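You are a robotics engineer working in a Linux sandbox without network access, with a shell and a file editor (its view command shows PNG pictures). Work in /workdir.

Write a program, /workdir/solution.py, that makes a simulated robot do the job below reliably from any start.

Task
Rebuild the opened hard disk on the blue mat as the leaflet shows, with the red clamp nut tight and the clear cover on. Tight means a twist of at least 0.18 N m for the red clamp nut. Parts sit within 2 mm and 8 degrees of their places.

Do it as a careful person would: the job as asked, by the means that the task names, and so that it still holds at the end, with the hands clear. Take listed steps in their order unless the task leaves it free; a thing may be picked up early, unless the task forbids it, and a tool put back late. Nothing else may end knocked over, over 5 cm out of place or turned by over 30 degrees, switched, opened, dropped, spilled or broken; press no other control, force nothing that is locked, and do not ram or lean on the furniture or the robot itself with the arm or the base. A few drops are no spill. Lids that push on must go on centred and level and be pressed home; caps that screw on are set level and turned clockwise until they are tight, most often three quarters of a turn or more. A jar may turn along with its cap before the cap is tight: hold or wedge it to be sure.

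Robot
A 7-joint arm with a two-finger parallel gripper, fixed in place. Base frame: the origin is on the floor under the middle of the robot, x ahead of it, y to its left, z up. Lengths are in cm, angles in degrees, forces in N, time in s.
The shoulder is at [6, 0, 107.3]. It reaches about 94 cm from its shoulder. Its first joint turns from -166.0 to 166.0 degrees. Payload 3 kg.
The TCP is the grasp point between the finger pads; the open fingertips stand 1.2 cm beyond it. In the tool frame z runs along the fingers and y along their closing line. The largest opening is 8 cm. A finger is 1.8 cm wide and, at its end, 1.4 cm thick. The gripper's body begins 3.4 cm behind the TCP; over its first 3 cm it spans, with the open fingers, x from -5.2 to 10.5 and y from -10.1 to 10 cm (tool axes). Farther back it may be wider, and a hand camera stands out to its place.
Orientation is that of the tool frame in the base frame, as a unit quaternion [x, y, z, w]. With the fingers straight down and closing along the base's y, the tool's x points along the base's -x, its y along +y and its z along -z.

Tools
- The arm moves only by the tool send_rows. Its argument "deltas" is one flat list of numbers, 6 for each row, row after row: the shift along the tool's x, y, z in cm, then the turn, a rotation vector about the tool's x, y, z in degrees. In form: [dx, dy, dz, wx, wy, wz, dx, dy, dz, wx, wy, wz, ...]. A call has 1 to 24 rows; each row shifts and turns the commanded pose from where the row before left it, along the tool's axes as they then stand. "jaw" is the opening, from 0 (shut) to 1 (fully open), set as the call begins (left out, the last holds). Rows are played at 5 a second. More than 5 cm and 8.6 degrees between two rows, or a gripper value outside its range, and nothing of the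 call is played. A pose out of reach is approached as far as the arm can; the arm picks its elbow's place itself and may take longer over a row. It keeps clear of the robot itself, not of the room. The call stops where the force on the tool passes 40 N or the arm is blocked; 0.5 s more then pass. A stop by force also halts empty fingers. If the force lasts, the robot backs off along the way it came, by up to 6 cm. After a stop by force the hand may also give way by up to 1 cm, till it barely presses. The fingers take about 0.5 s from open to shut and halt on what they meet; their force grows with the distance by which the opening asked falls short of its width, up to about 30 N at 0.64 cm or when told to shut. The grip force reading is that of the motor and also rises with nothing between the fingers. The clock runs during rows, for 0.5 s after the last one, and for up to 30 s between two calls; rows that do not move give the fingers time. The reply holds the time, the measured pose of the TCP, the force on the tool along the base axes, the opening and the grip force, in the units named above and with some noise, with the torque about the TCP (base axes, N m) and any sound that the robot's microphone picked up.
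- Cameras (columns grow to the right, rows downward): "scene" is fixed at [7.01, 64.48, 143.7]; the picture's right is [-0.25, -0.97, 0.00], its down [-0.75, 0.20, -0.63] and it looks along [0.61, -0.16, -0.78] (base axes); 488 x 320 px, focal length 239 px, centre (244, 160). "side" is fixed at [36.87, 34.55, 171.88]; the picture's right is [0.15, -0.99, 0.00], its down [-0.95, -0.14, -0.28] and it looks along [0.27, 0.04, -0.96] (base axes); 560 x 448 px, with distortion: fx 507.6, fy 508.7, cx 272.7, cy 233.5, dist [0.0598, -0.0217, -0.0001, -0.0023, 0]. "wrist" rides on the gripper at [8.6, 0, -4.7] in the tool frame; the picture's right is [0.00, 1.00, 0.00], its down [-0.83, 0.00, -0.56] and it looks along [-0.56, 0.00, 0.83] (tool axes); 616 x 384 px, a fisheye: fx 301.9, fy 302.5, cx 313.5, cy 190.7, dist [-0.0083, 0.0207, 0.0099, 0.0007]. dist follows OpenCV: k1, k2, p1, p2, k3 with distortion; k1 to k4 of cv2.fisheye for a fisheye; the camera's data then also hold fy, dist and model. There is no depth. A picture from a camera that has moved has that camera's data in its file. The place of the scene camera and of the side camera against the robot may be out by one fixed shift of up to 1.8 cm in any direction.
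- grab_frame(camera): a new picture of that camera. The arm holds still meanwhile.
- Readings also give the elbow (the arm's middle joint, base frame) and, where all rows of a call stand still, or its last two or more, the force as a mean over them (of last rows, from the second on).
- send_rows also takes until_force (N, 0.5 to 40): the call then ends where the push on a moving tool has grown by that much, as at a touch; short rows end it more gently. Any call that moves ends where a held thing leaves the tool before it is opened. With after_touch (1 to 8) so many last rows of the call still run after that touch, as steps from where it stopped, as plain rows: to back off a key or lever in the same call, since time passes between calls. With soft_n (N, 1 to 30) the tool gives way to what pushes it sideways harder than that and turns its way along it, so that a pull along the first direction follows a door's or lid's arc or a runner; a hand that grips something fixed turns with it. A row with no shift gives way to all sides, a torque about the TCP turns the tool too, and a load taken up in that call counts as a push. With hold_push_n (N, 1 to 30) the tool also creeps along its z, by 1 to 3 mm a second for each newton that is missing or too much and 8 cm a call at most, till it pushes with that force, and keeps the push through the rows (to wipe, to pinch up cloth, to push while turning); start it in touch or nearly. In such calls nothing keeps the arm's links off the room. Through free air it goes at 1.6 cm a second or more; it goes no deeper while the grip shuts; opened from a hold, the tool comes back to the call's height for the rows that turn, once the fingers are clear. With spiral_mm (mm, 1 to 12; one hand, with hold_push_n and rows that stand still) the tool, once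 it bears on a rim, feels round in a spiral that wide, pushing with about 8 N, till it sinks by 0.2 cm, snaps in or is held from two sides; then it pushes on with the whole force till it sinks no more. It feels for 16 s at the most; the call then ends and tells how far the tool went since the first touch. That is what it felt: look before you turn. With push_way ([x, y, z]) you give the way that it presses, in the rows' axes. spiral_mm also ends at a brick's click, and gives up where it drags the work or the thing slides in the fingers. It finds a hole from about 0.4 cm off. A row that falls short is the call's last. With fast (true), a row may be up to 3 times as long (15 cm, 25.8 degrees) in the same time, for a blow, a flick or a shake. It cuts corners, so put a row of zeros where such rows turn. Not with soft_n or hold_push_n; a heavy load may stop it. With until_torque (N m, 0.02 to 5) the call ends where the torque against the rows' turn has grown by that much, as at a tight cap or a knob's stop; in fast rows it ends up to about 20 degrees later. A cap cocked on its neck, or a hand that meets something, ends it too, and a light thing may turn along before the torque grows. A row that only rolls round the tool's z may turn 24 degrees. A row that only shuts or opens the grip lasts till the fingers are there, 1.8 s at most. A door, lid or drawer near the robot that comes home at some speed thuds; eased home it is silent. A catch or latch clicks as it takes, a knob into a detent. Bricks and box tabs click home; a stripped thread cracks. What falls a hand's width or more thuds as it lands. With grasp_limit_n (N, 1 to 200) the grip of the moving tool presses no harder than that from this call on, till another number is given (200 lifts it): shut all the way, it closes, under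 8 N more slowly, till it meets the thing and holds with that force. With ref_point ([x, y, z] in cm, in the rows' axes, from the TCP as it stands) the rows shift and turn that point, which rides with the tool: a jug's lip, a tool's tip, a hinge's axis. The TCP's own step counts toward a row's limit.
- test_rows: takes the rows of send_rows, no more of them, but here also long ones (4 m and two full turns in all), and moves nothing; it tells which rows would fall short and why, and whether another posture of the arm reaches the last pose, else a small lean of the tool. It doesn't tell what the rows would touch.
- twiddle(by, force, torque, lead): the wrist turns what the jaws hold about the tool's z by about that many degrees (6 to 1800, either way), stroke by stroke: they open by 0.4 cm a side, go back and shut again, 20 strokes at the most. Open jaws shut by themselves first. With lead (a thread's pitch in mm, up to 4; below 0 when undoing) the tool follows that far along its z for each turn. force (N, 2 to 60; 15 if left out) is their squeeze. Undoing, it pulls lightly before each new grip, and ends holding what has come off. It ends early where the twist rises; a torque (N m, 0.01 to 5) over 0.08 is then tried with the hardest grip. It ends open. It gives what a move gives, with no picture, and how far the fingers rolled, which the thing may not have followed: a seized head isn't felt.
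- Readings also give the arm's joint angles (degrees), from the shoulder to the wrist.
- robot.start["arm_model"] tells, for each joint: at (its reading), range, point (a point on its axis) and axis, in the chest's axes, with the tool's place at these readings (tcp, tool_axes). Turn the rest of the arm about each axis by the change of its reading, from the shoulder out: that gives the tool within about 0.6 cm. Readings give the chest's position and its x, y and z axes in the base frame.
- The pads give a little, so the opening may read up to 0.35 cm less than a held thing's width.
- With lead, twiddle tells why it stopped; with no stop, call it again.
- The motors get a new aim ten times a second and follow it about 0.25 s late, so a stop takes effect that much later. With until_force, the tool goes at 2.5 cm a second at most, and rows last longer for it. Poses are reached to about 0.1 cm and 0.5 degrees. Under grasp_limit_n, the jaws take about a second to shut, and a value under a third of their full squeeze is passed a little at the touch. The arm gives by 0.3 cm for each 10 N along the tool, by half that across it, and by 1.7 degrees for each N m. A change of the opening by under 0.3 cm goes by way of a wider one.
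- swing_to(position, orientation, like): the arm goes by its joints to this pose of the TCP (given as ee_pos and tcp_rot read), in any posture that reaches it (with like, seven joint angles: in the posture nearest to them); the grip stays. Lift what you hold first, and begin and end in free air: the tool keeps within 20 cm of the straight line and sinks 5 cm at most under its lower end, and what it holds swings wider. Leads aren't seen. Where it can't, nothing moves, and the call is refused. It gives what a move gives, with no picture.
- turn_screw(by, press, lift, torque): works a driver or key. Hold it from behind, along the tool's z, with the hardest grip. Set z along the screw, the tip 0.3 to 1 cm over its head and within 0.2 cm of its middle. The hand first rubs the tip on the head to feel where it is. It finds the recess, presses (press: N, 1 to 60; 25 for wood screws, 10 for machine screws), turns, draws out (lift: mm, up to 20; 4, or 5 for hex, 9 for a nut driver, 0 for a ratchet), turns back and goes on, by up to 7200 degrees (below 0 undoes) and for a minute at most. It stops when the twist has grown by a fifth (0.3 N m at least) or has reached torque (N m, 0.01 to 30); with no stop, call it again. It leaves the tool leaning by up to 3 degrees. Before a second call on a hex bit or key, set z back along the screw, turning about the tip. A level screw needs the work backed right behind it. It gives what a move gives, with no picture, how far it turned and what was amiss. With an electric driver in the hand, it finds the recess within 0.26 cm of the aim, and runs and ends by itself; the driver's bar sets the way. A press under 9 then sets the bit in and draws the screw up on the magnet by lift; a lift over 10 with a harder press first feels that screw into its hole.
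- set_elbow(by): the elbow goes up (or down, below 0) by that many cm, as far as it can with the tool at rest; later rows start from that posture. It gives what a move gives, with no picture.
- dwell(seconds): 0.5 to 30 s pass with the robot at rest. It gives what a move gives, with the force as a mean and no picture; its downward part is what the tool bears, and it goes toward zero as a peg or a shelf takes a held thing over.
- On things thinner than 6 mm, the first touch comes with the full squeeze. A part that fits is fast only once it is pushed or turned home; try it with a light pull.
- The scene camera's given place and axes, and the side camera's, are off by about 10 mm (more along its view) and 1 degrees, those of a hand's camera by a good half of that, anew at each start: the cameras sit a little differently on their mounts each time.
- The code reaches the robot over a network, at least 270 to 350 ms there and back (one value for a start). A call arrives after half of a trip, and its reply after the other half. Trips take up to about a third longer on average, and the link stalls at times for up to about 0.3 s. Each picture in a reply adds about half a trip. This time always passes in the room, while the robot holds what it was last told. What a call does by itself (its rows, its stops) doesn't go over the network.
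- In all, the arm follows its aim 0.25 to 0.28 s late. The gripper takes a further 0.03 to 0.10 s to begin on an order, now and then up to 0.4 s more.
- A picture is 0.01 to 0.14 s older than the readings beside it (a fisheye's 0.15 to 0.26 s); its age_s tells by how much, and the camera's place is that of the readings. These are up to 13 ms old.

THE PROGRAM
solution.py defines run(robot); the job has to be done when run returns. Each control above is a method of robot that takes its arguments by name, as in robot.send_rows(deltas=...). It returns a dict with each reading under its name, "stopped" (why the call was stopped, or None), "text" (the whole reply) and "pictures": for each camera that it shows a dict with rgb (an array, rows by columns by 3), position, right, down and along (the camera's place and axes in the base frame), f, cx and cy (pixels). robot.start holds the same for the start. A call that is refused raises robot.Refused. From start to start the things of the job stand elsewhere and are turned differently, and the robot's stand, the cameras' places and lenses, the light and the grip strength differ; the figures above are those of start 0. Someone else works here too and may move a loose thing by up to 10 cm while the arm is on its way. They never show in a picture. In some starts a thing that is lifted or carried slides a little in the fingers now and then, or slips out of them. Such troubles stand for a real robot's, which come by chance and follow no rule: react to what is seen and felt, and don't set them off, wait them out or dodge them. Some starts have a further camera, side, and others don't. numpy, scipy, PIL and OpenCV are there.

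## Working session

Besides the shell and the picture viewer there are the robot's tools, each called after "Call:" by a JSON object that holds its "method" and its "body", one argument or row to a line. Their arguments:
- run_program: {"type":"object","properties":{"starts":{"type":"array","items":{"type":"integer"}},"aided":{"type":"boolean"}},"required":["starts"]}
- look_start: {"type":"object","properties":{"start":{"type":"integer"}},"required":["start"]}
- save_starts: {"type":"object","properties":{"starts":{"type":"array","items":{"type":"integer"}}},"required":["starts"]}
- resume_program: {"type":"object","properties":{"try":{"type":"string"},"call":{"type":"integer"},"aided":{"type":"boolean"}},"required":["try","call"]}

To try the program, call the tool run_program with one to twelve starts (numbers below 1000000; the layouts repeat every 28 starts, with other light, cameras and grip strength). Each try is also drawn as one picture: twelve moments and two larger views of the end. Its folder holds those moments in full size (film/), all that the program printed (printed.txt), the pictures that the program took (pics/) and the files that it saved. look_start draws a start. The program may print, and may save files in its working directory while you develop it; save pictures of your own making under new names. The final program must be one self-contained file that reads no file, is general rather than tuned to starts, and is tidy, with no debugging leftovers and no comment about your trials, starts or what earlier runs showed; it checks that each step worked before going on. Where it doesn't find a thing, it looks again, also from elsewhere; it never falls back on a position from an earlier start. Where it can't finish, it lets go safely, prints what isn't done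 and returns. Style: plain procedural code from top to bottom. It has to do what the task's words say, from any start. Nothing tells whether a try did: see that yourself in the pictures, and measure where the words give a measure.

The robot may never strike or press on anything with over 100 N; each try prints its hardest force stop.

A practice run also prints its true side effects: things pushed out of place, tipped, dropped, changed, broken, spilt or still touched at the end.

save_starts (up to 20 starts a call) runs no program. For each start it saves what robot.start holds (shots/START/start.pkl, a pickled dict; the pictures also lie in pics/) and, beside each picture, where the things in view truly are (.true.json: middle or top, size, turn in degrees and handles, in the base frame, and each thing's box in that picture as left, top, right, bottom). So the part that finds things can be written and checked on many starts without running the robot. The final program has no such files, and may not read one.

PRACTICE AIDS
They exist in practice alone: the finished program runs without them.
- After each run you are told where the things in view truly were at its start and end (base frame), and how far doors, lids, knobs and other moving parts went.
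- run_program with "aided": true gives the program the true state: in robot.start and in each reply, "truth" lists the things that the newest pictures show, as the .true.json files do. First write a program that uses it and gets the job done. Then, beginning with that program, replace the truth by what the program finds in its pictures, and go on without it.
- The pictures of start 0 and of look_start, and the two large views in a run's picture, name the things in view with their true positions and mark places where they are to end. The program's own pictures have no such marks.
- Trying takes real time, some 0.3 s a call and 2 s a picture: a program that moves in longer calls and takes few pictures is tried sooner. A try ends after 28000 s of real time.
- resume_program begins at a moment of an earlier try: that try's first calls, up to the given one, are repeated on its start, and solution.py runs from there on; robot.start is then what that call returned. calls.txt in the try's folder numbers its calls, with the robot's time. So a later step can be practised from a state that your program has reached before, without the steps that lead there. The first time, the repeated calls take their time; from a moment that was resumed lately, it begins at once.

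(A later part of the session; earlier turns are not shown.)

```bash
cd /workdir; cat src/a_core.py src/b_see.py
```

```text
import cv2
import numpy as np
from scipy.optimize import least_squares
from scipy.spatial.transform import Rotation

SHOULDER = np.array([6.0, 0.0, 107.3])
UPPER_ARM, FOREARM = 32.7, 39.3
MOUNT = np.array([8.58, 0.0, -4.75])
BENCH_HEIGHT = 75.2
UP = np.array([0.0, 0.0, 1.0])
STATE = {}


def unit(v):
    return v / (np.linalg.norm(v, axis=-1, keepdims=True) + 1e-12)


def wrap(angle, period=360.0):
    return (angle + period / 2) % period - period / 2


def heading(angle):
    return np.array([np.cos(np.radians(angle)), np.sin(np.radians(angle)), 0.0])


def bearing(v):
    return np.degrees(np.arctan2(v[1], v[0]))


def turned(vector):
    return Rotation.from_rotvec(vector, degrees=True).as_matrix()


def tilt_of(R):
    return np.degrees(np.arccos(np.clip(R[2, 2], -1, 1)))


def leans(angles, directions):
    return [np.eye(3)] + [turned(angle * heading(a)) for angle in angles for a in np.arange(directions) * 360 / directions]


def attitude(yaw, lean=(0.0, 0.0)):
    return turned([lean[1], -lean[0], 0.0]) @ turned(yaw * UP) @ np.diag([-1.0, 1.0, -1.0])


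def yaw_and_lean(p, R):
    lean = unit(R[:2, 2]) * tilt_of(-R)
    yaw = bearing(-(turned([-lean[1], lean[0], 0.0]) @ R)[:, 0])
    middle = bearing(p - SHOULDER) + 45
    return middle + wrap(yaw - middle), lean


def wrist_offset(p, R):
    out = p - SHOULDER
    return out - 20.7 * R[:, 2] - 8.8 * unit(out - R[:, 2] * (out @ R[:, 2]))


def reachable(p, R):
    yaw, lean = yaw_and_lean(p, R)
    wrist, outward = wrist_offset(p, R), lean @ unit((p - SHOULDER)[:2])
    span = np.linalg.norm(wrist)
    if not 24 < span < 70.4 or abs(yaw - bearing(p - SHOULDER) - 45) > 150:
        return False
    forearm_dip = np.arccos((FOREARM ** 2 + span ** 2 - UPPER_ARM ** 2) / (2 * FOREARM * span)) - np.arcsin(wrist[2] / span)
    return np.linalg.norm(lean) - 62 < outward < 104 - np.degrees(forearm_dip)


def project(pic, points):
    x, y, z = np.moveaxis((points - pic["at"]) @ pic["axes"], -1, 0)
    r = np.hypot(x, y) + 1e-9
    k = pic["dist"]
    if pic["fisheye"]:
        t = np.arctan2(r, z)
        t2 = t * t
        scale = t * (1 + t2 * (k[0] + t2 * (k[1] + t2 * (k[2] + t2 * k[3])))) / r
    else:
        z = np.maximum(z, 1e-3)
        t2 = np.minimum((r / z) ** 2, 2)
        scale = (1 + t2 * (k[0] + t2 * k[1])) / z
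    return np.stack([x * scale, y * scale], -1) * pic["f"] + pic["centre"]


def picture(raw):
    axes = Rotation.from_matrix(np.array([raw["right"], raw["down"], raw["along"]]).T).as_matrix()
    dist = raw.get("dist")
    return dict(rgb=raw["rgb"], at=np.array(raw["position"], float), axes=axes,
                f=np.array([raw["f"], raw.get("fy", raw["f"])]), centre=np.array([raw["cx"], raw["cy"]]),
                dist=np.zeros(4) if dist is None else np.array(dist), fisheye=raw.get("model") == "fisheye")


def sample(image, uv, method=cv2.INTER_LINEAR):
    if not uv.size:
        return np.zeros(uv.shape[:-1] + image.shape[2:], image.dtype)
    values = cv2.remap(image, uv.reshape(len(uv), -1, 2).astype(np.float32), None, method)
    return values.reshape(uv.shape[:-1] + image.shape[2:])


def plane(centre, yaw, width, depth, cell):
    u, v = np.meshgrid(np.arange(-width / 2, width / 2 + 1e-6, cell), np.arange(-depth / 2, depth / 2 + 1e-6, cell))
    return np.asarray(centre) + u[..., None] * heading(yaw) + v[..., None] * heading(yaw + 90)


def is_blue(rgb):
    level = np.log(rgb + 8.0)
    return (level[..., 2] - level[..., 0] > 0.35) & (level[..., 2] - level[..., 1] > 0.12) & (rgb[..., 2] > 40)


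BLUE, DARK, PALE, GREY, AMBER, RED, LINES = range(7)
BRIGHTER, DARKER, WARMER, COLDER, ANY = (0.6, 0.6, 0.6), (-0.6, -0.6, -0.6), (1, 0, -1), (-1, 0, 1), (0, 0, 0)


def above(value, limit, width):
    return np.clip((value - limit) / width + 0.5, 0, 1)


def colour_maps(rgb):
    r, g, b = np.moveaxis(np.log(rgb + 10), -1, 0)
    neutral = above(0.3, np.abs(r - b - 0.05), 0.2) * above(0.25, np.abs(r - g), 0.15)
    light = (r + g) / 2
    return np.dstack([above(b - r, 0.35, 0.2) * above(b - g, 0.15, 0.1),
                      above(0.45, np.abs(r - b), 0.2) * above(4.55, light, 0.3),
                      neutral * above(light, 4.75, 0.4),
                      neutral,
                      above(g - b, 0.22, 0.2) * above(r - b, 0.33, 0.2) * above(0.85, r - g, 0.2) * above(r - g, -0.1, 0.1),
                      above(0.25, g - b, 0.2) * above(r - g, 0.5, 0.3)])


def mounted(view, error):
    at, axes = view["given"]
    return dict(view, at=at + axes @ error[:3], axes=axes @ turned(error[3:]), error=error)


def develop(raw, p, R, gap):
    view = picture(raw)
    view = mounted(dict(view, given=(view["at"], view["axes"]), tool=(p, R)), STATE["camera error"])
    rgb = raw["rgb"].astype(np.float32)
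    blue = is_blue(rgb)
    if blue.sum() > 4000:
        STATE["gain"] = np.float32([70, 102, 145]) / np.median(rgb[blue], 0)
    view["rgb"] = rgb * STATE["gain"]
    view["clear"] = np.zeros(blue.shape, np.float32)
    view["clear"][4:-4, 4:-4] = rgb.max(2)[4:-4, 4:-4] > 0
    for side in (1, -1):
        corners = np.array([(x, side * (gap / 2 + y), z) for x in (-1.0, 1.0) for y, z in
                            ((0, 1.3), (1.6, 1.3), (2.4, -1), (2.4, -4), (0, -4))])
        cv2.fillConvexPoly(view["clear"], cv2.convexHull(project(view, p + corners @ R.T).astype(np.int32)), 0)
    view["colours"] = colour_maps(cv2.GaussianBlur(view["rgb"], (0, 0), 0.6))
    return view


def circle(radius, x=0.0, y=0.0):
    count = 24 if radius < 2 else 48
    return np.array([(x, y) + radius * heading(a)[:2] for a in np.arange(count) * 360 / count])


def rectangle(length, width, x=0.0, y=0.0):
    return np.array([(1, -1), (1, 1), (-1, 1), (-1, -1)]) * (length / 2, width / 2) + (x, y)


def rounded(length, width, bevel):
    return np.vstack([rectangle(length, width - 1.2 * bevel), rectangle(length - 1.2 * bevel, width)])[[0, 1, 5, 6, 2, 3, 7, 4]]


def border(corners, spacing, closed=True):
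    for a, b in list(zip(corners, np.roll(corners, -1, 0)))[:len(corners) - (not closed)]:
        count = max(1, int(np.linalg.norm(b - a) / spacing))
        along = np.r_[unit(b - a), 0]
        for t in (np.arange(count) + 0.5) / count:
            yield np.r_[a + (0.05 + 0.9 * t) * (b - a), 0], along, np.cross(along, UP)


def face(corners, z, outside, spacing=0.25, facing=1, closed=True):
    return [(p + z * UP, along, facing * UP, 0 * UP, out, outside) for p, along, out in border(corners, spacing, closed)]


def solid(corners, foot, top, outside, spacing=0.25):
    edges = [(p + z * UP, along, cap, out, cap + out, outside)
             for z, cap in ((top, UP), (foot, -UP)) for p, along, out in border(corners, spacing)]
    sides = [out for _, _, out in border(corners, np.inf)]
    for i, corner in enumerate(corners):
        for z in np.arange(foot + 0.2, top - 0.15, spacing):
            edges.append((np.r_[corner, z], UP, sides[i], sides[i - 1], sides[i] + sides[i - 1], outside))
    return edges


def swung(edges, R, shift=(0, 0, 0)):
    return [(R @ edge[0] + shift, *(R @ v for v in edge[1:5]), edge[5]) for edge in edges]


def patch(corners, z, colour, spacing=0.5, facing=1):
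    return [np.r_[p + z * UP, facing * UP, colour] for p, _, _ in border(corners, spacing)]


def walls(corners, levels, colour, spacing=0.4):
    return [np.r_[p + z * UP, out, colour] for p, _, out in border(corners, spacing) for z in levels]


def upper_zones(model, R):
    return model["zones"][model["zones"][:, 3:6] @ R[2] > 0.55]


def visible_edges(edges, p, R, view):
    to_camera = unit((view["at"] - p) @ R - edges[:, 0])
    first, second = (edges[:, 2] * to_camera).sum(1), (edges[:, 3] * to_camera).sum(1)
    edges = edges[np.where(edges[:, 3].any(1), (first > 0) != (second > 0), first > 0.4)]
    return edges[sample(view["clear"], project(view, p + edges[:, 0] @ R.T)) > 0.9]


def edge_hits(edges, p, R, view, reach):
    points = p + edges[:, 0] @ R.T
    uv = project(view, points)
    across = unit(project(view, points + 0.01 * edges[:, 1] @ R.T) - uv)[:, ::-1] * (1, -1)
    across *= np.sign(((project(view, points + 0.01 * edges[:, 4] @ R.T) - uv) * across).sum(1))[:, None]
    steps = np.arange(-round(2 * reach) - 2, round(2 * reach) + 3) / 2
    profile = sample(view["rgb"], uv[:, None] + steps[:, None] * across[:, None], cv2.INTER_CUBIC)
    change = profile[:, 2:] - profile[:, :-2]
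    strength = np.where(edges[:, 5].any(1)[:, None], (change * edges[:, 5, None]).sum(2), np.linalg.norm(change, axis=2))
    left, middle, right = strength[:, :-2], strength[:, 1:-1], strength[:, 2:]
    steps = steps[2:-2]
    peaks = np.sqrt(np.maximum(middle, 0)) * (middle >= left) * (middle >= right) * np.exp(-0.7 * (steps / reach) ** 2)
    best = np.arange(len(uv)), peaks.argmax(1)
    offset = steps[best[1]] + 0.25 * (left - right)[best] / np.minimum((left - 2 * middle + right)[best], -1e-6)
    weight = np.where(peaks[best] > 0, np.clip((middle[best] - 2) / 10, 0, 1), 0)
    return uv + np.clip(offset, -reach, reach)[:, None] * across, across, weight, np.abs(offset)


def fit(model, p, R, views, slack, reaches, axes=np.eye(3)):
    slack = np.array(slack, float)
    x = np.zeros(len(slack))

    def placed(x):
        change = x * slack
        seen = [mounted(view, view["error"] + change[6:]) for view in views] if len(x) > 6 else views
        return p + axes @ change[:3], turned(axes @ change[3:6]) @ R, seen

    def misfit(x, hits, scale):
        p1, R1, seen = placed(x)
        error = np.concatenate([w * ((project(view, p1 + points @ R1.T) - uv) * across).sum(1)
                                for view, (points, uv, across, w, _) in zip(seen, hits)])
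        return np.r_[np.sign(error) * scale * np.sqrt(np.log1p((error / scale) ** 2)), x]

    for reach in reaches:
        p1, R1, seen = placed(x)
        shown = [visible_edges(model["edges"], p1, R1, view) for view in seen]
        hits = [(edges[:, 0], *edge_hits(edges, p1, R1, view, reach)) for edges, view in zip(shown, seen)]
        x = least_squares(misfit, x, args=(hits, reach / 3), method="lm", xtol=1e-4, ftol=1e-4).x
    support = np.concatenate([w * (offset < 0.8) for _, _, _, w, offset in hits])
    p1, R1, seen = placed(x)
    return dict(model=model, p=p1, R=R1, change=x * slack, support=support.sum() / (len(support) + 3),
                surplus=(support - 0.4).sum(), colour=colour_match(model, p1, R1, seen))


def colour_match(model, p, R, views):
    zones = upper_zones(model, R)
    total, count = 0.0, 1e-6
    for view in views:
        uv = project(view, p + zones[:, :3] @ R.T)
        shown = sample(view["clear"], uv) * (zones[:, 3:6] @ ((view["at"] - p) @ R) > 0)
        total += shown @ sample(view["colours"], uv)[np.arange(len(zones)), zones[:, 6].astype(int)]
        count += shown.sum()
    return total / count


def evidence(views, centre, yaw, width, depth, heights, cell):
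    grid = plane(centre, yaw, width, depth, cell)
    channels = np.zeros((LINES + 8, len(heights)) + grid.shape[:2], np.float32)
    directions = np.float32([heading(a)[:2] for a in range(0, 360, 45)]).T
    for level, z in enumerate(heights):
        grid[..., 2] = z
        layer = np.zeros(grid.shape[:2] + (LINES + 2,), np.float32)
        total = np.full(grid.shape[:2], 1e-9, np.float32)
        for view in views:
            uv = project(view, grid)
            ray = view["at"] - grid
            weight = np.float32(sample(view["clear"], uv) * (ray[..., 2] / (ray * ray).sum(2)) ** 2)
            if weight.any():
                light = cv2.GaussianBlur(np.log(sample(view["rgb"], uv) + 20), (0, 0), 0.8)
                gx, gy = cv2.Sobel(light, -1, 1, 0, scale=0.125), cv2.Sobel(light, -1, 0, 1, scale=0.125)
                xx, xy, yy = (gx * gx).sum(2), (gx * gy).sum(2), (gy * gy).sum(2)
                layer[..., :LINES] += sample(view["colours"], uv) * weight[..., None]
                layer[..., LINES:] += np.dstack([yy - xx, -2 * xy]) * (weight / (xx + yy + 0.004))[..., None]
                total += weight
        channels[:, level] = np.moveaxis(np.dstack([layer[..., :LINES], layer[..., LINES:] @ directions]), -1, 0) / total
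    return dict(channels=channels, grid=grid, yaw=yaw, heights=heights, cell=cell)


def lowest(model, R):
    return (model["hull"] @ R[2]).min()


def footing(model, R):
    return np.r_[R[:2, 2] * model["height"] / 2, lowest(model, R)]


def cues(model, R):
    edges, zones = model["edges"], upper_zones(model, R)
    edges = edges[((edges[:, 2:4] @ R[2]).max(1) > 0.55) & (np.abs(edges[:, 1] @ R[2]) < 0.7)]
    lines = LINES + np.round(bearing(R @ edges[:, 1].T) / 22.5) % 8
    if min(len(edges), len(zones)) < 4:
        return
    for points, kinds, groups in ((edges[:, 0], lines, edges[:, 0, 2] > 2.5), (zones[:, :3], zones[:, 6], zones[:, 6])):
        for group in set(groups):
            members, share = np.flatnonzero(groups == group), 1 / len(set(groups))
            members = members[np.linspace(0, len(members) - 1, min(len(members), int(60 * share))).astype(int)]
            yield points[members] @ R.T - footing(model, R), kinds[members], share


def mean_of_windows(channels, corners, size):
    total = np.zeros(size, np.float32)
    for kind, *corner in corners.astype(int).tolist():
        window = channels[kind][tuple(slice(max(i, 0), max(i + n, 0)) for i, n in zip(corner, size))]
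        total[tuple(slice(max(-i, 0), max(-i, 0) + n) for i, n in zip(corner, window.shape))] += window
    return np.maximum(total, 0) / len(corners)


def search(model, space, turns, levels, count, trim=0.0):
    heights, cell = space["heights"], space["cell"]
    pitch, trim = (heights[1] - heights[0], cell, cell), int(trim / cell)
    first, last = np.searchsorted(heights, levels)
    grid = space["grid"][trim:-trim or None, trim:-trim or None, :2]
    size = (last - first,) + grid.shape[:2]
    best, which = np.full(size, -1, np.float32), np.zeros(size, int)
    for index, R in enumerate(turns):
        matches = [mean_of_windows(space["channels"], np.c_[kinds, np.round(points[:, ::-1] / pitch) + (first, trim, trim)], size)
                   ** np.float32(share) for points, kinds, share in cues(model, turned(-space["yaw"] * UP) @ R)]
        score = np.prod(matches or [0], 0, np.float32)
        which[score > best] = index
        best = np.maximum(best, score)
    found = []
    for _ in range(count):
        z, y, x = np.unravel_index(best.argmax(), size)
        R = turns[which[z, y, x]]
        found.append(dict(model=model, p=np.r_[grid[y, x], heights[first + z]] - footing(model, R), R=R, score=float(best[z, y, x])))
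        best[:, np.linalg.norm(grid - grid[y, x], axis=2) < model["radius"]] = -1
    return found


def shape(name, edges, zones, lumps, **facts):
    hull = np.array([np.r_[corner + (x, y), z + side * height] for x, y, z, a, b, height, radius, _ in lumps for side in (1, -1)
                     for corner in (circle(radius)[::2] if radius else rectangle(2 * a, 2 * b))])
    return dict(name=name, edges=np.array(edges, float), zones=np.array(zones, float), lumps=np.array(lumps), hull=hull,
                radius=np.linalg.norm(hull[:, :2], axis=1).max(), height=hull[:, 2].max(), **facts)
```

```bash
cd /workdir; cat src/c_models.py src/d_move.py
```

```text
def lump(length, width, foot, top, x=0.0, y=0.0, yaw=0.0):
    return np.array([x, y, (foot + top) / 2, length / 2, width / 2, (top - foot) / 2, 0, yaw])


def post(radius, foot, top, x=0.0, y=0.0):
    return np.array([x, y, (foot + top) / 2, radius, radius, (top - foot) / 2, radius, 0])


def across(axis, width, height, depths=(0.6, 0.4, 0.2, 0.0), aside=0.0, along=0.0):
    return height * UP + aside * heading(axis - 90) + along * heading(axis), heading(axis), width, depths


def endwise(height, depths=(0.4, 0.2, 0.0, -0.2)):
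    return height / 2 * UP, UP, height, depths


def long_sides(foot, top):
    rims = face(rectangle(4.6, top - foot), 1.0, ANY, 0.4)
    return [edge for R in (ON_SIDE, ON_SIDE.T) for edge in swung(rims, R, (0, 0, (foot + top) / 2))]


HUB, PIVOT, YOKES, RAMP_POCKET, FILTER_POCKET = (-2.81, 0.2), (2.605, -1.4), (4.47, -0.41), (-1.595, -3.64), (4.21, 3.31)
UPRIGHT, OVERTURNED = np.eye(3), turned([180, 0, 0])
ON_SIDE, ON_END = turned([90, 0, 0]), turned([0, 90, 0])
ROLLS = [turned([0, pitch, 0]) @ turned([roll, 0, 0]) for pitch in (0, 18, -18) for roll in np.arange(0, 360, 22.5)]
HALF_TURNS = [UPRIGHT, OVERTURNED, turned([0, 180, 0]), turned([0, 0, 180])]
SIGNS = [(1, 1), (1, -1), (-1, 1), (-1, -1)]

DRIVE = shape(
    "drive",
    [edge for edge in solid(rectangle(18.57, 13.35), 0.0, 0.77, COLDER, 0.6) if edge[2][2] > 0]
    + solid(rectangle(14.7, 10.2), 0.8, 1.68, BRIGHTER, 0.6)
    + face(rectangle(1.58, 0.89, 0.8, 3.81), 1.23, COLDER)
    + face(circle(1.55, *HUB), 1.53, DARKER),
    patch(rectangle(17.4, 11.9), 0.77, GREY, 2.5) + patch(rectangle(11, 6), 1.1, DARK, 2)
    + patch(rectangle(1, 0.4, 0.8, 3.81), 1.23, AMBER, 0.3) + patch(rectangle(0.8, 0.8, *HUB), 3.43, PALE, 0.3),
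    [lump(18.6, 13.4, 0, 0.8), lump(14.7, 10.2, 0, 1.1), post(0.97, 0, 3.45, *HUB), post(1.55, 0, 1.5, *HUB),
     post(0.25, 0, 3.0, *PIVOT), post(0.19, 0, 2.85, 3.575, 1.27), post(0.19, 0, 2.85, 5.365, -2.09),
     lump(1.8, 1.4, 0, 1.4, *RAMP_POCKET, 28), lump(3.1, 1.9, 0, 1.4, *FILTER_POCKET), lump(1.6, 0.9, 0, 1.2, 0.8, 3.81)]
    + [lump(14.7, 0.2, 0, 1.7, 0, 5 * side) for side in (1, -1)] + [lump(0.2, 10.2, 0, 1.7, 7.25 * side) for side in (1, -1)]
    + [post(0.33, 0, 2.4, 6.73 * u, 4.46 * v) for u, v in SIGNS] + [lump(1, 2, 0, 1.6, 7.9 * u, 3 * v) for u, v in SIGNS])

SLOT = np.array([(-1.45, 0.38), (-1.15, 0.18), (-0.35, 0.18), (-0.35, -0.18), (-1.15, -0.18), (-1.45, -0.38)])
RAMP = shape(
    "orange ramp",
    [edge for edge in solid(rectangle(1.4, 1.0), 0, 1.5, COLDER, 0.15) if edge[0][0] < 0.69 or edge[0][2] < 1.5]
    + face(np.array([(0.19, -0.35), (0.19, 0.35)]), 1.5, DARKER, 0.06, closed=False)
    + swung(face(SLOT, 0.7, DARKER, 0.15, closed=False), ON_END),
    patch(rectangle(0.5, 0.6, -0.3), 1.5, AMBER, 0.2) + patch(rectangle(1.0, 0.6), 0, AMBER, 0.3, -1)
    + walls(rectangle(1.4, 1.0), (0.3, 0.7, 1.1), AMBER, 0.3),
    [lump(1.4, 1.0, 0, 1.5)], count=1, period=360, rests=[UPRIGHT, ON_SIDE], doubt=0.5,
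    twins=HALF_TURNS[1:] + [ON_END @ turn for turn in HALF_TURNS], tumbles=(70, 64),
    grips=[across(90, 1.0, 1.15)], spare=[across(90, 1.0, 0.75), across(0, 1.4, 0.75), endwise(1.5)]
    + [across(angle, width, height, (0.0, -0.2), x) for angle, width in ((90, 1.0), (0, 1.4)) for height in (0.4, 1.1) for x in (0.5, -0.5)])

PLATTER = shape(
    "platter",
    face(circle(3.25), 0.13, ANY) + face(circle(1.0), 0.13, ANY),
    patch(circle(2.3), 0.13, GREY),
    [post(3.25, 0, 0.13)], count=3, period=0, rests=leans([12, 25, 40, 60, 90], 16), tumbles=(60, 45),
    grips=[across(0, 6.5, 0.065, (0.55, 0.35, 0.2, 0.0))], spare=[across(0, 6.5, 0.065, (0.2, 0.0), 0.6)])

SPACER = shape(
    "spacer ring",
    solid(circle(1.45), 0, 0.4, COLDER) + face(circle(1.0)[::-1], 0.4, COLDER),
    patch(circle(1.22), 0.4, AMBER) + walls(circle(1.45), [0.2], AMBER),
    [post(1.45, 0, 0.4)], count=2, doubt=0.28, period=0, rests=leans([12, 25, 40, 60, 90], 16), tumbles=(60, 45),
    grips=[across(0, 2.9, 0.2, (0.3, 0.15))], spare=[across(0, 2.9, 0.3, (0.2, 0.1), x) for x in (0, 0.6)])

NUT = shape(
    "red clamp nut",
    solid(circle(1.5), 0, 0.75, COLDER) + face(circle(0.99)[::-1], 0.75, COLDER),
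    patch(circle(1.22), 0.75, RED) + walls(circle(1.5), [0.4], RED),
    [post(1.5, 0, 0.75)], count=1, period=0, rests=leans([12, 25, 40, 60, 90], 16), tumbles=(60, 45),
    grips=[across(0, 3.0, 0.4, (0.4, 0.28))], spare=[across(0, 3.0, 0.55, (0.3, 0.1), x) for x in (0, 0.6)])

SILVER_YOKE = shape(
    "silver yoke",
    face(rectangle(4.6, 2.0), 0.25, ANY) + face(rectangle(4.6, 2.0), 0, ANY, facing=-1) + long_sides(0, 0.25)
    + [edge for x in (1.9, -1.9) for edge in face(circle(0.39, x), 1.0, ANY)[::2] + face(circle(0.22, x)[::-1], 1.0, DARKER)[::3]
       + face(circle(0.22, x)[::-1], 0, DARKER, facing=-1)[::3]],
    patch(rectangle(4.2, 1.7), 0.25, PALE) + patch(rectangle(2, 0.6), 0.4, GREY) + patch(rectangle(3.0, 1.4), 0, GREY, facing=-1)
    + walls(rectangle(4.6, 2.0), [0.12], PALE),
    [lump(4.6, 2.0, 0, 0.45), post(0.39, 0, 1.0, 1.9), post(0.39, 0, 1.0, -1.9)],
    count=1, period=180, rests=ROLLS, twins=[OVERTURNED], doubt=0.44, tumbles=(110, 104),
    grips=[across(0, 4.6, 0.15, (0.25, 0.1))], spare=[across(90, 2.0, 0.12, aside=x) for x in (0, 1.0, 1.9)]
    + [across(0, 4.6, 0.12, (0.1, -0.3), 0.7), endwise(0.45, (0.0, -0.4))])

BLUE_YOKE = shape(
    "blue yoke",
    face(rectangle(4.6, 2.0), 0.55, ANY) + face(rectangle(4.6, 2.0), 0.3, ANY, facing=-1) + long_sides(0.3, 0.55)
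    + [edge for x in (1.9, -1.9) for z, facing in ((0.55, 1), (0.3, -1)) for edge in face(circle(0.25, x)[::-1], z, DARKER, facing=facing)[::3]],
    patch(rectangle(4.2, 1.6), 0.55, BLUE) + patch(rectangle(2, 0.6), 0.55, BLUE)
    + patch(rectangle(4.2, 1.8), 0.3, BLUE, facing=-1) + patch(rectangle(1.6, 0.5), 0, GREY, facing=-1)
    + walls(rectangle(4.6, 2.0), [0.42], BLUE),
    [lump(4.6, 2.0, 0, 0.55)], count=1, period=180, rests=ROLLS, twins=[OVERTURNED], tumbles=(110, 104),
    grips=[across(0, 4.6, 0.4, (0.35, 0.2))], spare=[across(90, 2.0, 0.38, aside=x) for x in (0, 1.0, 1.9)]
    + [across(0, 4.6, 0.42, (0.1, -0.3), 0.7), endwise(0.55, (0.0, -0.4))])

ARM = np.array([(-0.7, 0.55), (-3.1, 0.22), (-4.4, 0.06), (-4.4, -0.06), (-3.1, -0.22), (-0.7, -0.55)])
COIL = np.array([(0.9, -0.5), (2.84, -1.14), (2.84, 1.14), (0.9, 0.5)])
HEAD = shape(
    "head stack",
    [edge for hub, arm, coil, facing in ((1.4, 1.25, 0.45, 1), (0, 0.1, 0.3, -1)) for edge in
     face(np.roll(circle(0.77), 9, 0)[:19], hub, ANY, facing=facing, closed=False)
     + face(circle(0.28)[::-1], hub, DARKER, facing=facing)[::2]
     + face(ARM, arm, ANY, facing=facing, closed=False) + face(COIL, coil, ANY, facing=facing, closed=False)],
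    [zone for z, low, facing in ((1.35, 0.45, 1), (0.05, 0.3, -1)) for zone in
     patch(circle(0.52)[::3], z, PALE, facing=facing) + patch(rectangle(2, 0.2, -1.8), z, PALE, facing=facing)
     + patch(rectangle(0.1, 0.1), z, DARK, facing=facing) + patch(rectangle(0.8, 0.4, 1.9), low, DARK, 0.3, facing)],
    [post(0.77, 0, 1.4), lump(2.0, 0.9, 0.1, 1.25, -1.5), lump(2.0, 0.4, 0.1, 1.25, -3.45), lump(1.0, 1.5, 0.3, 0.45, 1.35),
     lump(1.0, 2.28, 0.3, 0.45, 2.34)],
    count=1, period=360, rests=[slope @ side for slope in leans([20], 6) for side in (UPRIGHT, OVERTURNED)], twins=[OVERTURNED],
    tumbles=(112, 106), grips=[across(90, 1.55, 1.0, (0.45, 0.25))],
    spare=[across(angle, 1.55, height, (0.4, 0.2), x) for x in (0, 0.5, -0.5) for angle in (90, 72, 108) for height in (0.9, 0.4)]
    + [across(0, 7.25, 0.4, (0.3, 0.15), along=-0.8)])

FILTER = shape(
    "white filter",
    solid(rounded(2.6, 1.4, 0.25), 0, 1.58, (-1, -0.5, 0), 0.2) + face(rounded(1.98, 0.89, 0.2), 1.58, BRIGHTER, 0.2),
    patch(rectangle(2.3, 1.12), 1.58, PALE, 0.3) + patch(rectangle(1.4, 0.3), 1.58, GREY)
    + patch(rectangle(2, 0.8), 0, PALE, 0.3, -1) + walls(rectangle(2.6, 1.4), (0.4, 0.8, 1.2), PALE),
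    [lump(2.6, 1.4, 0, 1.6)], count=1, period=180, rests=[UPRIGHT, ON_SIDE, ON_END], twins=[OVERTURNED, ON_SIDE, ON_SIDE.T],
    tumbles=(70, 64), grips=[across(0, 2.6, 1.2), across(90, 1.4, 1.2)], spare=[across(0, 2.6, 0.8), across(90, 1.4, 0.8), endwise(1.6)]
    + [across(90, 1.4, height, (0.2, 0.0), 1.0) for height in (0.4, 1.2)])

COVER = shape(
    "clear cover",
    solid(rectangle(14.7, 10.2), 0, 2.15, COLDER, 0.9) + solid(circle(1.09), 2.8, 4.12, BRIGHTER),
    patch(circle(0.8)[::2], 4.12, DARK) + patch(rectangle(0.3, 0.3), 4.12, DARK) + patch(circle(0.6)[::2], 4.12, GREY),
    [lump(14.7, 10.2, 0, 2.25), post(1.1, 2.2, 4.25)], count=1, period=180, rests=leans([7, 14], 4), doubt=0.22,
    tumbles=(), grips=[across(angle, 2.2, 3.6, (0.7, 0.45)) for angle in range(0, 180, 15)], spare=[])

PARTS = [RAMP, PLATTER, SPACER, NUT, SILVER_YOKE, HEAD, BLUE_YOKE, FILTER, COVER]


def block(xs, ys, zs):
    return np.stack(np.meshgrid(xs, ys, zs), -1).reshape(-1, 3)


BODY = np.vstack([block(np.linspace(-2.2, 2.2, 5), np.linspace(-10.2, 10.2, 21), [-3.4]),
                  block([-3.2, 3.2], [-10.2, 0, 10.2], [-7, -10]),
                  block(np.linspace(7, 10.6, 4), np.linspace(-2, 2, 5), [-3.4]),
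                  block([-5.3, -4], np.linspace(-3, 3, 5), [-4.2]),
                  block([-6, 6], [-6, 6], [-14, -24])])


def fingers(narrow, wide):
    points = [block(np.linspace(-0.9, 0.9, 7), np.linspace(narrow / 2, wide / 2 + thickness, 7), [z])
              for z, thickness in ((1.2, 1.4), (0.4, 1.6), (-0.4, 1.9), (-1.4, 2.2), (-2.4, 2.5))]
    return np.vstack(points + [half * (1, -1, 1) for half in points])


def on_mat(points):
    return (points - STATE["mat"]["p"]) @ STATE["mat"]["R"]


def leaflet_gap(points):
    local = on_mat(points)
    return (STATE["mat"]["size"][1] / 2 + 3.0 + 0.25 * local[..., 2] - local[..., 1]).min(-1)


def note(reply):
    STATE["reply"] = reply
    STATE["p"] = np.array(reply["ee_pos"], float) + STATE["bias"]
    STATE["R"] = Rotation.from_quat(reply["tcp_rot"]).as_matrix()
    return reply


def as_numbers(p, R):
    return np.r_[p, np.hstack(yaw_and_lean(p, R))]


def between(a, b, step):
    count = int(max(np.linalg.norm(b[:3] - a[:3]) / step, np.linalg.norm(b[3:] - a[3:]) / 7.8)) + 1
    return list(np.linspace(a, b, count + 1)[1:])


def follow(robot, path, step=4.5, still=0, **options):
    p, R = STATE["aim"]
    last, rows = as_numbers(p, R), []
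    for waypoint in path:
        for q in between(last, waypoint, step):
            R1 = attitude(q[3], q[4:])
            rows.append(np.r_[R.T @ (q[:3] - p), Rotation.from_matrix(R.T @ R1).as_rotvec(degrees=True)])
            p, R = q[:3], R1
        last = waypoint
    rows += [np.zeros(6)] * still
    for i in range(0, len(rows), 24):
        reply = note(robot.send_rows(deltas=np.concatenate(rows[i:i + 24]).tolist(), **options))
        if reply["stopped"]:
            break
    arrived = not reply["stopped"] and np.linalg.norm(STATE["p"] - p) < 0.6 and np.linalg.norm(STATE["R"] - R) < 0.08
    STATE["aim"] = (p, R) if arrived else (STATE["p"], STATE["R"])
    return arrived


def move(robot, p, R=None, **options):
    return follow(robot, [as_numbers(p, STATE["aim"][1] if R is None else R)], **options)


def glide(robot, p, R, load, **options):
    body = np.vstack([BODY, fingers(0, 8), load])
    start, goal = as_numbers(*STATE["aim"]), as_numbers(p, R)
    path = []
    for q in [start] + between(start, goal, 2.5 if len(load) else 3.5):
        q, R1 = q.copy(), attitude(q[3], q[4:])
        q[2] = max(q[2], STATE["mat"]["p"][2] + 5.0 - (body @ R1[2]).min())
        if path:
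            q[:3] += min(leaflet_gap(q[:3] + body @ R1.T) - 0.3, 0) * STATE["mat"]["R"][:, 1]
            while np.linalg.norm(q[:2]) > 60 and np.linalg.norm(wrist_offset(q[:3], R1)) > 71:
                q[:2] -= 0.3 * unit(q[:2] - SHOULDER[:2])
        path.append(q)
    path = [q for q in path + [goal] if np.abs(q - start).max() > 1e-3]
    return follow(robot, [q for q, before in zip(path, [start] + path) if np.abs(q - before).max() > 1e-3], still=2, **options)


def change_posture(robot, yaw, load):
    mat = STATE["mat"]
    spot = mat["p"] + mat["R"] @ (0, 4 - mat["size"][1] / 2, 24)
    if not move(robot, np.r_[STATE["p"][:2], max(STATE["p"][2], spot[2] - 8)]) and STATE["reply"]["stopped"]:
        return
    glide(robot, spot, attitude(as_numbers(*STATE["aim"])[3]), load)
    turn = bearing(spot - SHOULDER)
    roll = np.clip(turn - yaw, -180, 90)
    try:
        note(robot.swing_to(position=spot.tolist(), orientation=Rotation.from_matrix(attitude(turn - roll)).as_quat().tolist(),
                            like=[turn, 15, 0, 115, 0, 50, roll]))
    except robot.Refused:
        note(robot.dwell(seconds=0.5))
    STATE["aim"] = STATE["p"], STATE["R"]
    log("swung", STATE["reply"]["joint angles"])


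def travel(robot, p, R, load=np.zeros((0, 3)), **options):
    for attempt in range(3):
        if attempt == 2 or (attempt == 0 and abs(STATE["reply"]["joint angles"][4]) > 110 and tilt_of(-R) < 45):
            change_posture(robot, as_numbers(p, R)[3], load)
        if glide(robot, p, R, load, **options):
            return True
        log("short", STATE["p"] - p, STATE["reply"]["joint angles"])
        if STATE["reply"]["stopped"]:
            break
    return False


def snap(robot):
    raw = robot.grab_frame(camera="wrist")["pictures"]["wrist"]
    return develop(raw, STATE["p"], STATE["R"], STATE["reply"]["finger_gap"])


def snap_hand(robot):
    view = snap(robot)
    (at, axes), (offset, turn) = view["given"], STATE["mount"]
    STATE["R"] = axes @ turn.T
    STATE["p"] = at - STATE["R"] @ offset
    return view


def look(robot, target, count, distance=13.5, pitch=0.0, earlier=(), apart=32):
    local = MOUNT + distance * np.array([-0.438, 0, 0.899])
    outward = unit((target - SHOULDER)[:2])
    body = np.vstack([BODY, fingers(8, 8)])
    options = []
    for yaw in range(0, 360, 15):
        for lean in range(0, 41, 5):
            R = attitude(yaw, lean * outward + pitch * heading(yaw)[:2])
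            p = target - R @ local
            p[2] = max(p[2], STATE["mat"]["p"][2] + 5.0 - (body @ R[2]).min())
            if reachable(p, R) and leaflet_gap(p + body @ R.T) > 0.5:
                options.append((p, R, unit(p + R @ MOUNT - target), lean))
                break
    views = []
    while options and len(views) < count:
        rays = [unit(view["at"] - target) for view in views + list(earlier)]
        now = as_numbers(*STATE["aim"])
        costs = [lean / 3 + abs(np.degrees(np.arccos(ray[2])) - 2.3 * max(pitch, 0)) / 3 + abs(as_numbers(p, R)[3] - now[3]) / 12
                 - min([apart] + [np.degrees(np.linalg.norm(ray - other)) for other in rays]) for p, R, ray, lean in options]
        p, R, _, _ = options.pop(int(np.argmin(costs)))
        travel(robot, p, R, jaw=1)
        views.append(snap(robot))
    return views


def find_mat(views, z):
    grid = plane([45, 10, z], 0, 170, 210, 0.5)
    votes = np.any([is_blue(sample(view["rgb"], project(view, grid))) for view in views], 0).astype(np.uint8)
    votes = cv2.morphologyEx(votes, cv2.MORPH_OPEN, np.ones((5, 5)))
    count, labels, stats, _ = cv2.connectedComponentsWithStats(votes)
    if count < 2 or stats[1:, 4].max() < 1500:
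        return None
    (x, y), size, yaw = cv2.minAreaRect(grid[labels == 1 + stats[1:, 4].argmax()][:, :2].astype(np.float32))
    centre = np.array([x, y, z])
    yaw += 90 * (size[0] < size[1])
    yaw += 180 * (heading(yaw + 90) @ (centre - SHOULDER) < 0)
    return dict(p=centre, R=turned(yaw * UP), yaw=yaw, size=(max(size), min(size)))


def find_boards(views):
    mat = STATE["mat"]
    grid = plane(mat["p"] + 0.3 * UP, mat["yaw"], 80, 56, 0.2)
    covered = ~np.any([is_blue(sample(view["rgb"], project(view, grid))) for view in views], 0)
    covered &= (np.abs(on_mat(grid)[..., :2]) < np.array(mat["size"]) / 2 + 1).all(-1)
    boards = covered.astype(np.uint8)
    for operation, size in ((cv2.MORPH_OPEN, 5), (cv2.MORPH_CLOSE, 13), (cv2.MORPH_OPEN, 19)):
        boards = cv2.morphologyEx(boards, operation, cv2.getStructuringElement(cv2.MORPH_ELLIPSE, (size, size)))
    return 0.2 * cv2.distanceTransform(1 - cv2.dilate(boards, np.ones((3, 3))), cv2.DIST_L2, 5)


def board_distance(points):
    cells = np.clip(np.round((on_mat(points)[:, :2] + (40, 28)) / 0.2).astype(int), 0, (400, 280))
    return STATE["boards"][cells[:, 1], cells[:, 0]]


def survey(robot, shift=0.0):
    mat, views = STATE["mat"], []
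    for u, v in ((-21, -17), (-21, 1), (0, 1), (21, 1), (21, -17), (0, -17)):
        camera = mat["p"] + mat["R"] @ (u + shift, v + shift, 24)
        outward = unit((camera - SHOULDER)[:2])
        poses = [(camera - back * np.r_[outward, 0.3] - R @ MOUNT, R) for back in range(0, 30, 2)
                 for R in (attitude(mat["yaw"] + 90, lean * outward - 12 * heading(mat["yaw"] + 90)[:2]) for lean in (0, 7, 14))]
        travel(robot, *next((pose for pose in poses if reachable(*pose)), poses[-1]), jaw=1)
        views.append(snap(robot))
    return views


def find_drive(views):
    mat = STATE["mat"]
    space = evidence(views, mat["p"], mat["yaw"], 56, 40, mat["p"][2] + np.arange(-3, 6.1, 0.6), 0.3)
    return search(DRIVE, space, [turned(a * UP) for a in range(0, 360, 3)], mat["p"][2] + np.array([-3.1, 3.1]), 1)[0]


def solve_camera(drive, views, distant):
    corners = np.c_[rectangle(12, 8), np.ones(4)]
    yaw, pairs = bearing(drive["R"][:, 0]), []
    for view in views:
        space = evidence([view], drive["p"], yaw, 25, 20, drive["p"][2] + np.arange(-2.8, 6.1, 0.35), 0.16)
        seen = search(DRIVE, space, [drive["R"]], drive["p"][2] + np.array([-2.9, 2.9]), 1)[0]
        seen = fit(DRIVE, seen["p"], seen["R"], [view], [1, 1, 1, 1, 1, 2], (9, 6, 4, 2.5, 1.5))
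        if seen["support"] > 0.4:
            pairs.append((view, project(view, seen["p"] + corners @ seen["R"].T)))
    if len(pairs) < 5:
        return None

    def misfit(x):
        points = x[:3] + corners @ turned(x[3] * UP).T
        return np.concatenate([(project(mounted(view, x[4:]), points) - uv).ravel() for view, uv in pairs] + [x[4:]])

    x = least_squares(misfit, np.r_[drive["p"], yaw, np.zeros(6)], loss="soft_l1").x
    drive = fit(DRIVE, x[:3], turned(x[3] * UP), [mounted(view, x[4:]) for view in views + distant],
                [1, 1, 1, 0.001, 0.001, 2, 1, 1, 1, 1, 1, 1], (6, 4, 2.5, 1.5, 1.5))
    return dict(drive, error=x[4:] + drive["change"][6:]) if drive["support"] > 0.55 else None


def calibrate(robot, views):
    drive = find_drive(views)
    close = look(robot, drive["p"] + UP, 4, 13)
    close += look(robot, drive["p"] + UP, 4, 17, -20, close)
    drive = solve_camera(drive, close, views)
    if drive is None:
        return None, views
    rows = np.vstack([np.c_[np.eye(3), view["tool"][1]] for view in views + close])
    gaps = np.concatenate([view["given"][0] - view["tool"][0] - view["tool"][1] @ MOUNT for view in views + close])
    STATE["bias"], offset = np.split(np.linalg.lstsq(rows, gaps, rcond=None)[0], 2)
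    STATE["mount"] = MOUNT + offset, Rotation.from_matrix([view["tool"][1].T @ view["given"][1] for view in close]).mean().as_matrix()
    STATE["camera error"] = drive["error"]
    STATE["aim"] = STATE["aim"][0] + STATE["bias"], STATE["aim"][1]
    note(STATE["reply"])
    return drive, [mounted(view, drive["error"]) for view in views + close]
```

```bash
cd /workdir; cat src/e_find.py src/f_plan.py
```

```text
def middle_of(thing):
    return thing["p"] + thing["R"][:, 2] * thing["model"]["height"] / 2


def quality(thing):
    return thing["support"] * thing["colour"]


def merit(thing):
    return thing["surplus"] * thing["colour"]


def levelled(R):
    axis = R[:, np.abs(R[2]).argmax()] * np.sign(R[2, np.abs(R[2]).argmax()])
    return turned(unit(np.cross(axis, UP)) * np.degrees(np.arccos(min(axis[2], 1)))) @ R


def posed(thing, R):
    return dict(thing, p=middle_of(thing) - R[:, 2] * thing["model"]["height"] / 2, R=R)


def refine(guess, views):
    model = guess["model"]
    spin = 4 if model["period"] else 0.001
    free = fit(model, guess["p"], guess["R"], views, [0.3, 0.3, 0.3, 6, 6, spin], (6, 4, 2.5, 1.5, 1.5))
    flat = posed(free, levelled(free["R"]))
    flat = fit(model, flat["p"], flat["R"], views, [0.3, 0.3, 0.3, 0.001, 0.001, spin], (4, 2.5, 1.5))
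    slight = tilt_of(flat["R"] @ free["R"].T) < min(4, 10 / model["radius"])
    return flat if slight or flat["support"] > free["support"] - 0.06 else free


def measure(guess, views, span=1.2):
    model, ground = guess["model"], STATE["mat"]["p"][2]
    foot = max(guess["p"][2] + lowest(model, guess["R"]) - ground, 0)
    size = 2 * (np.hypot(model["radius"], model["height"]) + span)
    top = foot + 1.2 + np.ptp(model["hull"] @ guess["R"][2]) + min(model["radius"] / 2, 1.6)
    space = evidence(views, middle_of(guess), 0, size, size, ground + np.arange(-0.4, top, 0.2), 0.12)
    levels = ground + np.array([max(foot - 1, -0.3), foot + 1])

    def best_of(turns):
        return refine(search(model, space, turns, levels, 1, size / 2 - span)[0], views)

    spins = np.arange(-3, 4) * min(6, 18 / model["radius"]) if model["period"] else [0]
    slopes = leans(np.array([10, 20]) * min(1, 3.5 / model["radius"]), 8)
    turns = [slope @ turned(a * UP) @ guess["R"] for a in spins for slope in slopes]
    things = [best_of(turns)] + [best_of([R @ twin for R in turns]) for twin in model.get("twins", [])]
    return max(things, key=merit)


def outline_of(thing):
    return thing["p"] + thing["model"]["hull"] @ thing["R"].T


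def is_in_drive(thing):
    local = (outline_of(thing) - STATE["drive"]["p"]) @ STATE["drive"]["R"]
    return (np.abs(local[:, :2]) < (7.5, 5.3)).all(1).any()


def is_sure(thing, margin=1.0):
    middle, foot = middle_of(thing), on_mat(outline_of(thing))[:, 2].min()
    afloat = foot > 0.4 and (np.abs(on_mat(middle)[:2]) > np.array(STATE["mat"]["size"]) / 2).any()
    sunken = gaps(outline_of(thing) + 0.15 * UP, [STATE["drive"]]).min() < -0.4
    return quality(thing) > margin * thing["model"].get("doubt", 0.36) and not afloat and not sunken


def is_new(thing, known):
    return all(np.linalg.norm((middle_of(thing) - middle_of(other))[:2]) > 0.5 * thing["model"]["radius"]
               or middle_of(thing)[2] - middle_of(other)[2] > 0.3 for other in known if other["model"] is thing["model"])


def orientations(model):
    yaws = [turned(yaw * UP) for yaw in np.arange(0, model["period"] or 1, min(12, 35 / model["radius"]))]
    fallen = [yaw @ rest for yaw in yaws for rest in model["rests"]]
    return filter(None, [yaws, [R for R in fallen if abs(R[2, 2]) > 0.6], [R for R in fallen if abs(R[2, 2]) <= 0.6]])


def admit(model, things, known, margin):
    for thing in sorted(things, key=merit, reverse=True):
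        if sum(other["model"] is model for other in known) < model["count"] and is_sure(thing, margin) and is_new(thing, known):
            known.append(thing)
    return sum(other["model"] is model for other in known) >= model["count"]


def is_scenery(thing, earlier):
    return bool(earlier) and fit(thing["model"], thing["p"], thing["R"], earlier, [0.02] * 6, [1.5])["support"] > 0.6 * thing["support"]


def spot_parts(views, earlier=()):
    mat = STATE["mat"]
    region = mat["p"], mat["yaw"], 72, 46, mat["p"][2] + np.arange(-0.3, 4.7, 0.3), 0.2
    space = evidence(views, *region)
    if earlier:
        space["channels"][LINES:] -= 1.3 * np.maximum(evidence(earlier, *region)["channels"][LINES:], 0)
    known = STATE["fitted"] + [thing for thing in (refine(old, views) for old in STATE["loose"]) if is_sure(thing)]
    for model in PARTS:
        things = []
        for rank, turns in enumerate(orientations(model)):
            if admit(model, things, known, 1.4):
                break
            guesses = search(model, space, turns, mat["p"][2] + np.array([-0.1, 3.7]), model["count"] + (6 if rank else 3))
            measured = [measure(guess, views) for guess in guesses if guess["score"] > max(0.1, 0.6 * guesses[model["count"] - 1]["score"])]
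            things += [thing for thing in measured if not is_scenery(thing, earlier)]
        admit(model, things, known, 1.0)
    STATE["loose"] = known[len(STATE["fitted"]):]


def clearance(beside, over):
    outside = np.hypot(np.maximum(beside, 0), 2.5 * np.maximum(over, 0))
    return np.where(outside > 0, outside, np.maximum(beside, 2.5 * over))


def gaps(points, things):
    height = points[:, 2] - STATE["mat"]["p"][2]
    gap = np.minimum(2.5 * height, clearance(board_distance(points), height - 0.6))
    for thing in things:
        lumps, local = thing["model"]["lumps"], (points - thing["p"]) @ thing["R"]
        near = (np.linalg.norm(local[:, :2], axis=1) < thing["model"]["radius"] + 0.5) & (local[:, 2] < thing["model"]["height"] + 0.5)
        if near.any():
            x, y, z = np.moveaxis(local[near, None] - lumps[:, :3], -1, 0)
            cos, sin = np.cos(np.radians(lumps[:, 7])), np.sin(np.radians(lumps[:, 7]))
            u, v = np.abs(x * cos + y * sin) - lumps[:, 3] + lumps[:, 6], np.abs(y * cos - x * sin) - lumps[:, 4] + lumps[:, 6]
            beside = np.hypot(np.maximum(u, 0), np.maximum(v, 0)) + np.minimum(np.maximum(u, v), 0) - lumps[:, 6]
            over = (z if thing["R"][2, 2] > 0.7 else np.abs(z)) - lumps[:, 5]
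            gap[near] = np.minimum(gap[near], clearance(beside, over).min(1))
    return gap


def strain(p, R, finger_points, things):
    if not reachable(p, R):
        return np.inf
    body = p + BODY @ R.T - 0.3 * UP
    local = on_mat(body)
    if leaflet_gap(body) < 0 or ((local[:, 2] < 2.4) & (board_distance(body) < 1)).any():
        return np.inf
    room = gaps(np.vstack([body, p + finger_points @ R.T]), things)
    if room[:len(body)].min() < 0.04 or room.min() < -0.4:
        return np.inf
    overhang = np.abs(local[local[:, 2] < 8, 0]).max(initial=0) - STATE["mat"]["size"][0] / 2 - 3
    yaw, lean = yaw_and_lean(p, R)
    roll, twist = abs(yaw - bearing(p - SHOULDER) - 45), np.linalg.norm(lean) - lean @ unit((p - SHOULDER)[:2])
    repeats = sum(np.exp(-np.linalg.norm(p - p1) / 2 - (1 - abs(R[:, 1] @ R1[:, 1])) * 12) for p1, R1 in STATE["failed"])
    comfort = max(overhang, 0) / 2 + roll / 300 + max(roll - 135, 0) / 15 + twist / 40 + 3 * repeats
    return comfort + 3 * max(1 - room.min() / 0.3, 0) + GRAZE * (room.min() < 0.04)


def alike(thing):
    return [dict(thing, R=thing["R"] @ turned(a * UP)) for a in np.arange(0, 360, thing["model"]["period"] or 7.5)]


def tool_for(thing, grip):
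    return thing["p"] + thing["R"] @ grip["p"], thing["R"] @ grip["R"]


def best_way(poses, grip, things, gaps_left=(0.0,)):
    best = dict(cost=np.inf)
    for play in (0.9, 0.55):
        opening = min(grip["width"] + play, 8)
        finger_points = fingers(grip["width"], opening)
        for left in gaps_left:
            for pose in poses if 6 * left + 1.2 - play < best["cost"] else []:
                p, R = tool_for(pose, grip)
                cost = 6 * left + 0.9 - play + strain(p + left * UP, R, finger_points, things)
                if cost < best["cost"]:
                    best = dict(cost=cost, pose=pose, left=left, opening=opening)
    return best


def grips(thing, kinds, pitches):
    down, options = -levelled(thing["R"])[2], []
    for rank, (point, axis, width, depths) in enumerate(kinds):
        for side in (1, -1)[:(1 + (thing["model"]["period"] == 360)) * (abs(axis @ down) < 0.1)]:
            for pitch in pitches:
                R = np.c_[np.cross(side * axis, down), side * axis, down] @ turned([0, pitch, 0])
                options += [dict(cost=abs(pitch) / 6 + i + rank / 20, p=point + (depth - 1.2) * R[:, 2], R=R, width=width)
                            for i, depth in enumerate(depths)]
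    return sorted(options, key=lambda grip: grip["cost"])


def surroundings(thing):
    return [STATE["drive"]] + STATE["fitted"] + [other for other in STATE["loose"] if other is not thing]


GRAZE = 100
GAPS_LEFT = (0.0, 0.15, 0.3, 0.45)
PITCHES = (0, 5, -5, 10, -10, 15, -15, 20, -20, 25, -25, 32, 38, 44)


def plan_fitting(thing, seat):
    things, best = surroundings(thing), dict(cost=GRAZE)
    for grip in grips(thing, thing["model"]["grips"], PITCHES) if tilt_of(thing["R"]) < 45 else []:
        if grip["cost"] < best["cost"]:
            pick = best_way(alike(thing), grip, things)
            if grip["cost"] + pick["cost"] < best["cost"]:
                place = best_way(alike(seat), grip, things, GAPS_LEFT)
                cost = grip["cost"] + pick["cost"] + place["cost"]
                if cost < best["cost"]:
                    best = dict(cost=cost, grip=grip, pick=pick, place=place)
    return best if "grip" in best else None


def free_spots(thing):
    mat = STATE["mat"]
    spots = plane(mat["p"], mat["yaw"], *mat["size"], 1.0).reshape(-1, 3)
    room = np.minimum(board_distance(spots), (np.array(mat["size"]) / 2 - np.abs(on_mat(spots)[:, :2])).min(1))
    for other in surroundings(thing)[1:]:
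        room = np.minimum(room, np.linalg.norm((spots - other["p"])[:, :2], axis=1) - other["model"]["radius"])
    reach = np.linalg.norm((spots - SHOULDER)[:, :2], axis=1)
    appeal = np.minimum(room, 9) - np.maximum(np.abs(reach - 58) - 10, 0) / 2 - np.maximum(on_mat(spots)[:, 1] - 4, 0) / 2
    appeal -= np.linalg.norm(spots - STATE["drive"]["p"], axis=1) / 30
    appeal[room < min(thing["model"]["radius"] + 0.5, 6)] = -np.inf
    chosen = []
    while len(chosen) < 3 and appeal.max() > -np.inf:
        chosen.append(spots[appeal.argmax()])
        appeal[np.linalg.norm(spots - chosen[-1], axis=1) < 5] = -np.inf
    return chosen


def resting_poses(model, R, spots):
    landing = model["hull"].mean(0) - 0.8 * model["radius"] * UP * (tilt_of(R @ levelled(R).T) > 5)
    return [dict(model=model, p=spot - np.r_[(R1 @ landing)[:2], lowest(model, R1)], R=R1, depth=0.0)
            for spot in spots for R1 in (turned(a * UP) @ R for a in range(0, 360, 15))]


def handlings(thing, tumble):
    model, rest, options = thing["model"], levelled(thing["R"]), []
    for grip in grips(thing, model["grips"] + model["spare"], PITCHES):
        for angle in np.outer((1, -1), model["tumbles"] if rest[2, 2] < -0.5 else (70, 64)).ravel() if tumble else [0]:
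            R = turned(angle * rest @ grip["R"][:, 1]) @ rest
            drop = lowest(model, R) + 0.4 - ((grip["p"] + BODY @ grip["R"].T) @ R[2]).min()
            if drop < 1 and R[2, 2] > rest[2, 2] + 0.3 * tumble - 0.01:
                options.append((grip["cost"] / (1 + 2 * tumble) + 6 * max(drop, 0) - abs(angle) / 4, grip, R))
    return sorted(options, key=lambda option: option[0])


def plan_moving(thing, tumble):
    model, things, spots, best = thing["model"], surroundings(thing), free_spots(thing), dict(cost=GRAZE / 2 if tumble else np.inf)
    poses = resting_poses(model, levelled(thing["R"]), spots)
    if not tumble and tilt_of(thing["R"]) > 45:
        later = handlings(thing, True)[:40]
        poses = [pose for pose in poses if any(best_way(alike(pose), grip, things)["cost"] < 1.5 for _, grip, _ in later)] or poses
    for cost, grip, R in handlings(thing, tumble):
        pick = best_way(alike(thing), grip, things) if cost + 1 < best["cost"] else None
        if pick and cost + pick["cost"] + 1 < best["cost"]:
            place = best_way(resting_poses(model, R, spots) if tumble else poses, grip, things, GAPS_LEFT + (0.7, 1.0))
            cost += pick["cost"] + place["cost"] - 6 * place.get("left", 0) * tumble
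            if cost < best["cost"]:
                best = dict(cost=cost, grip=grip, pick=pick, place=dict(place, opening=min(grip["width"] + 2.5, 8)) if tumble else place)
    return best if "grip" in best else None


def seat_for(model, spot, foot, yaw, entry):
    drive = STATE["drive"]
    return dict(model=model, p=drive["p"] + drive["R"] @ np.r_[spot, foot], R=drive["R"] @ turned(yaw * UP), depth=entry - foot)


STEPS = [(RAMP, RAMP_POCKET, 1.1, 28, 1.4), (PLATTER, HUB, 1.5, 0, 3.45), (SPACER, HUB, 1.63, 0, 3.45),
         (PLATTER, HUB, 2.03, 0, 3.45), (SPACER, HUB, 2.16, 0, 3.45), (PLATTER, HUB, 2.56, 0, 3.45), (NUT, HUB, 2.98, 0, 3.45),
         (SILVER_YOKE, YOKES, 1.1, 118, 2.85), (HEAD, PIVOT, 1.35, 28, 3.0), (BLUE_YOKE, YOKES, 1.88, 118, 2.85),
         (FILTER, FILTER_POCKET, 1.1, 0, 1.4), (COVER, (0, 0), 1.66, 0, 2.6)]
```

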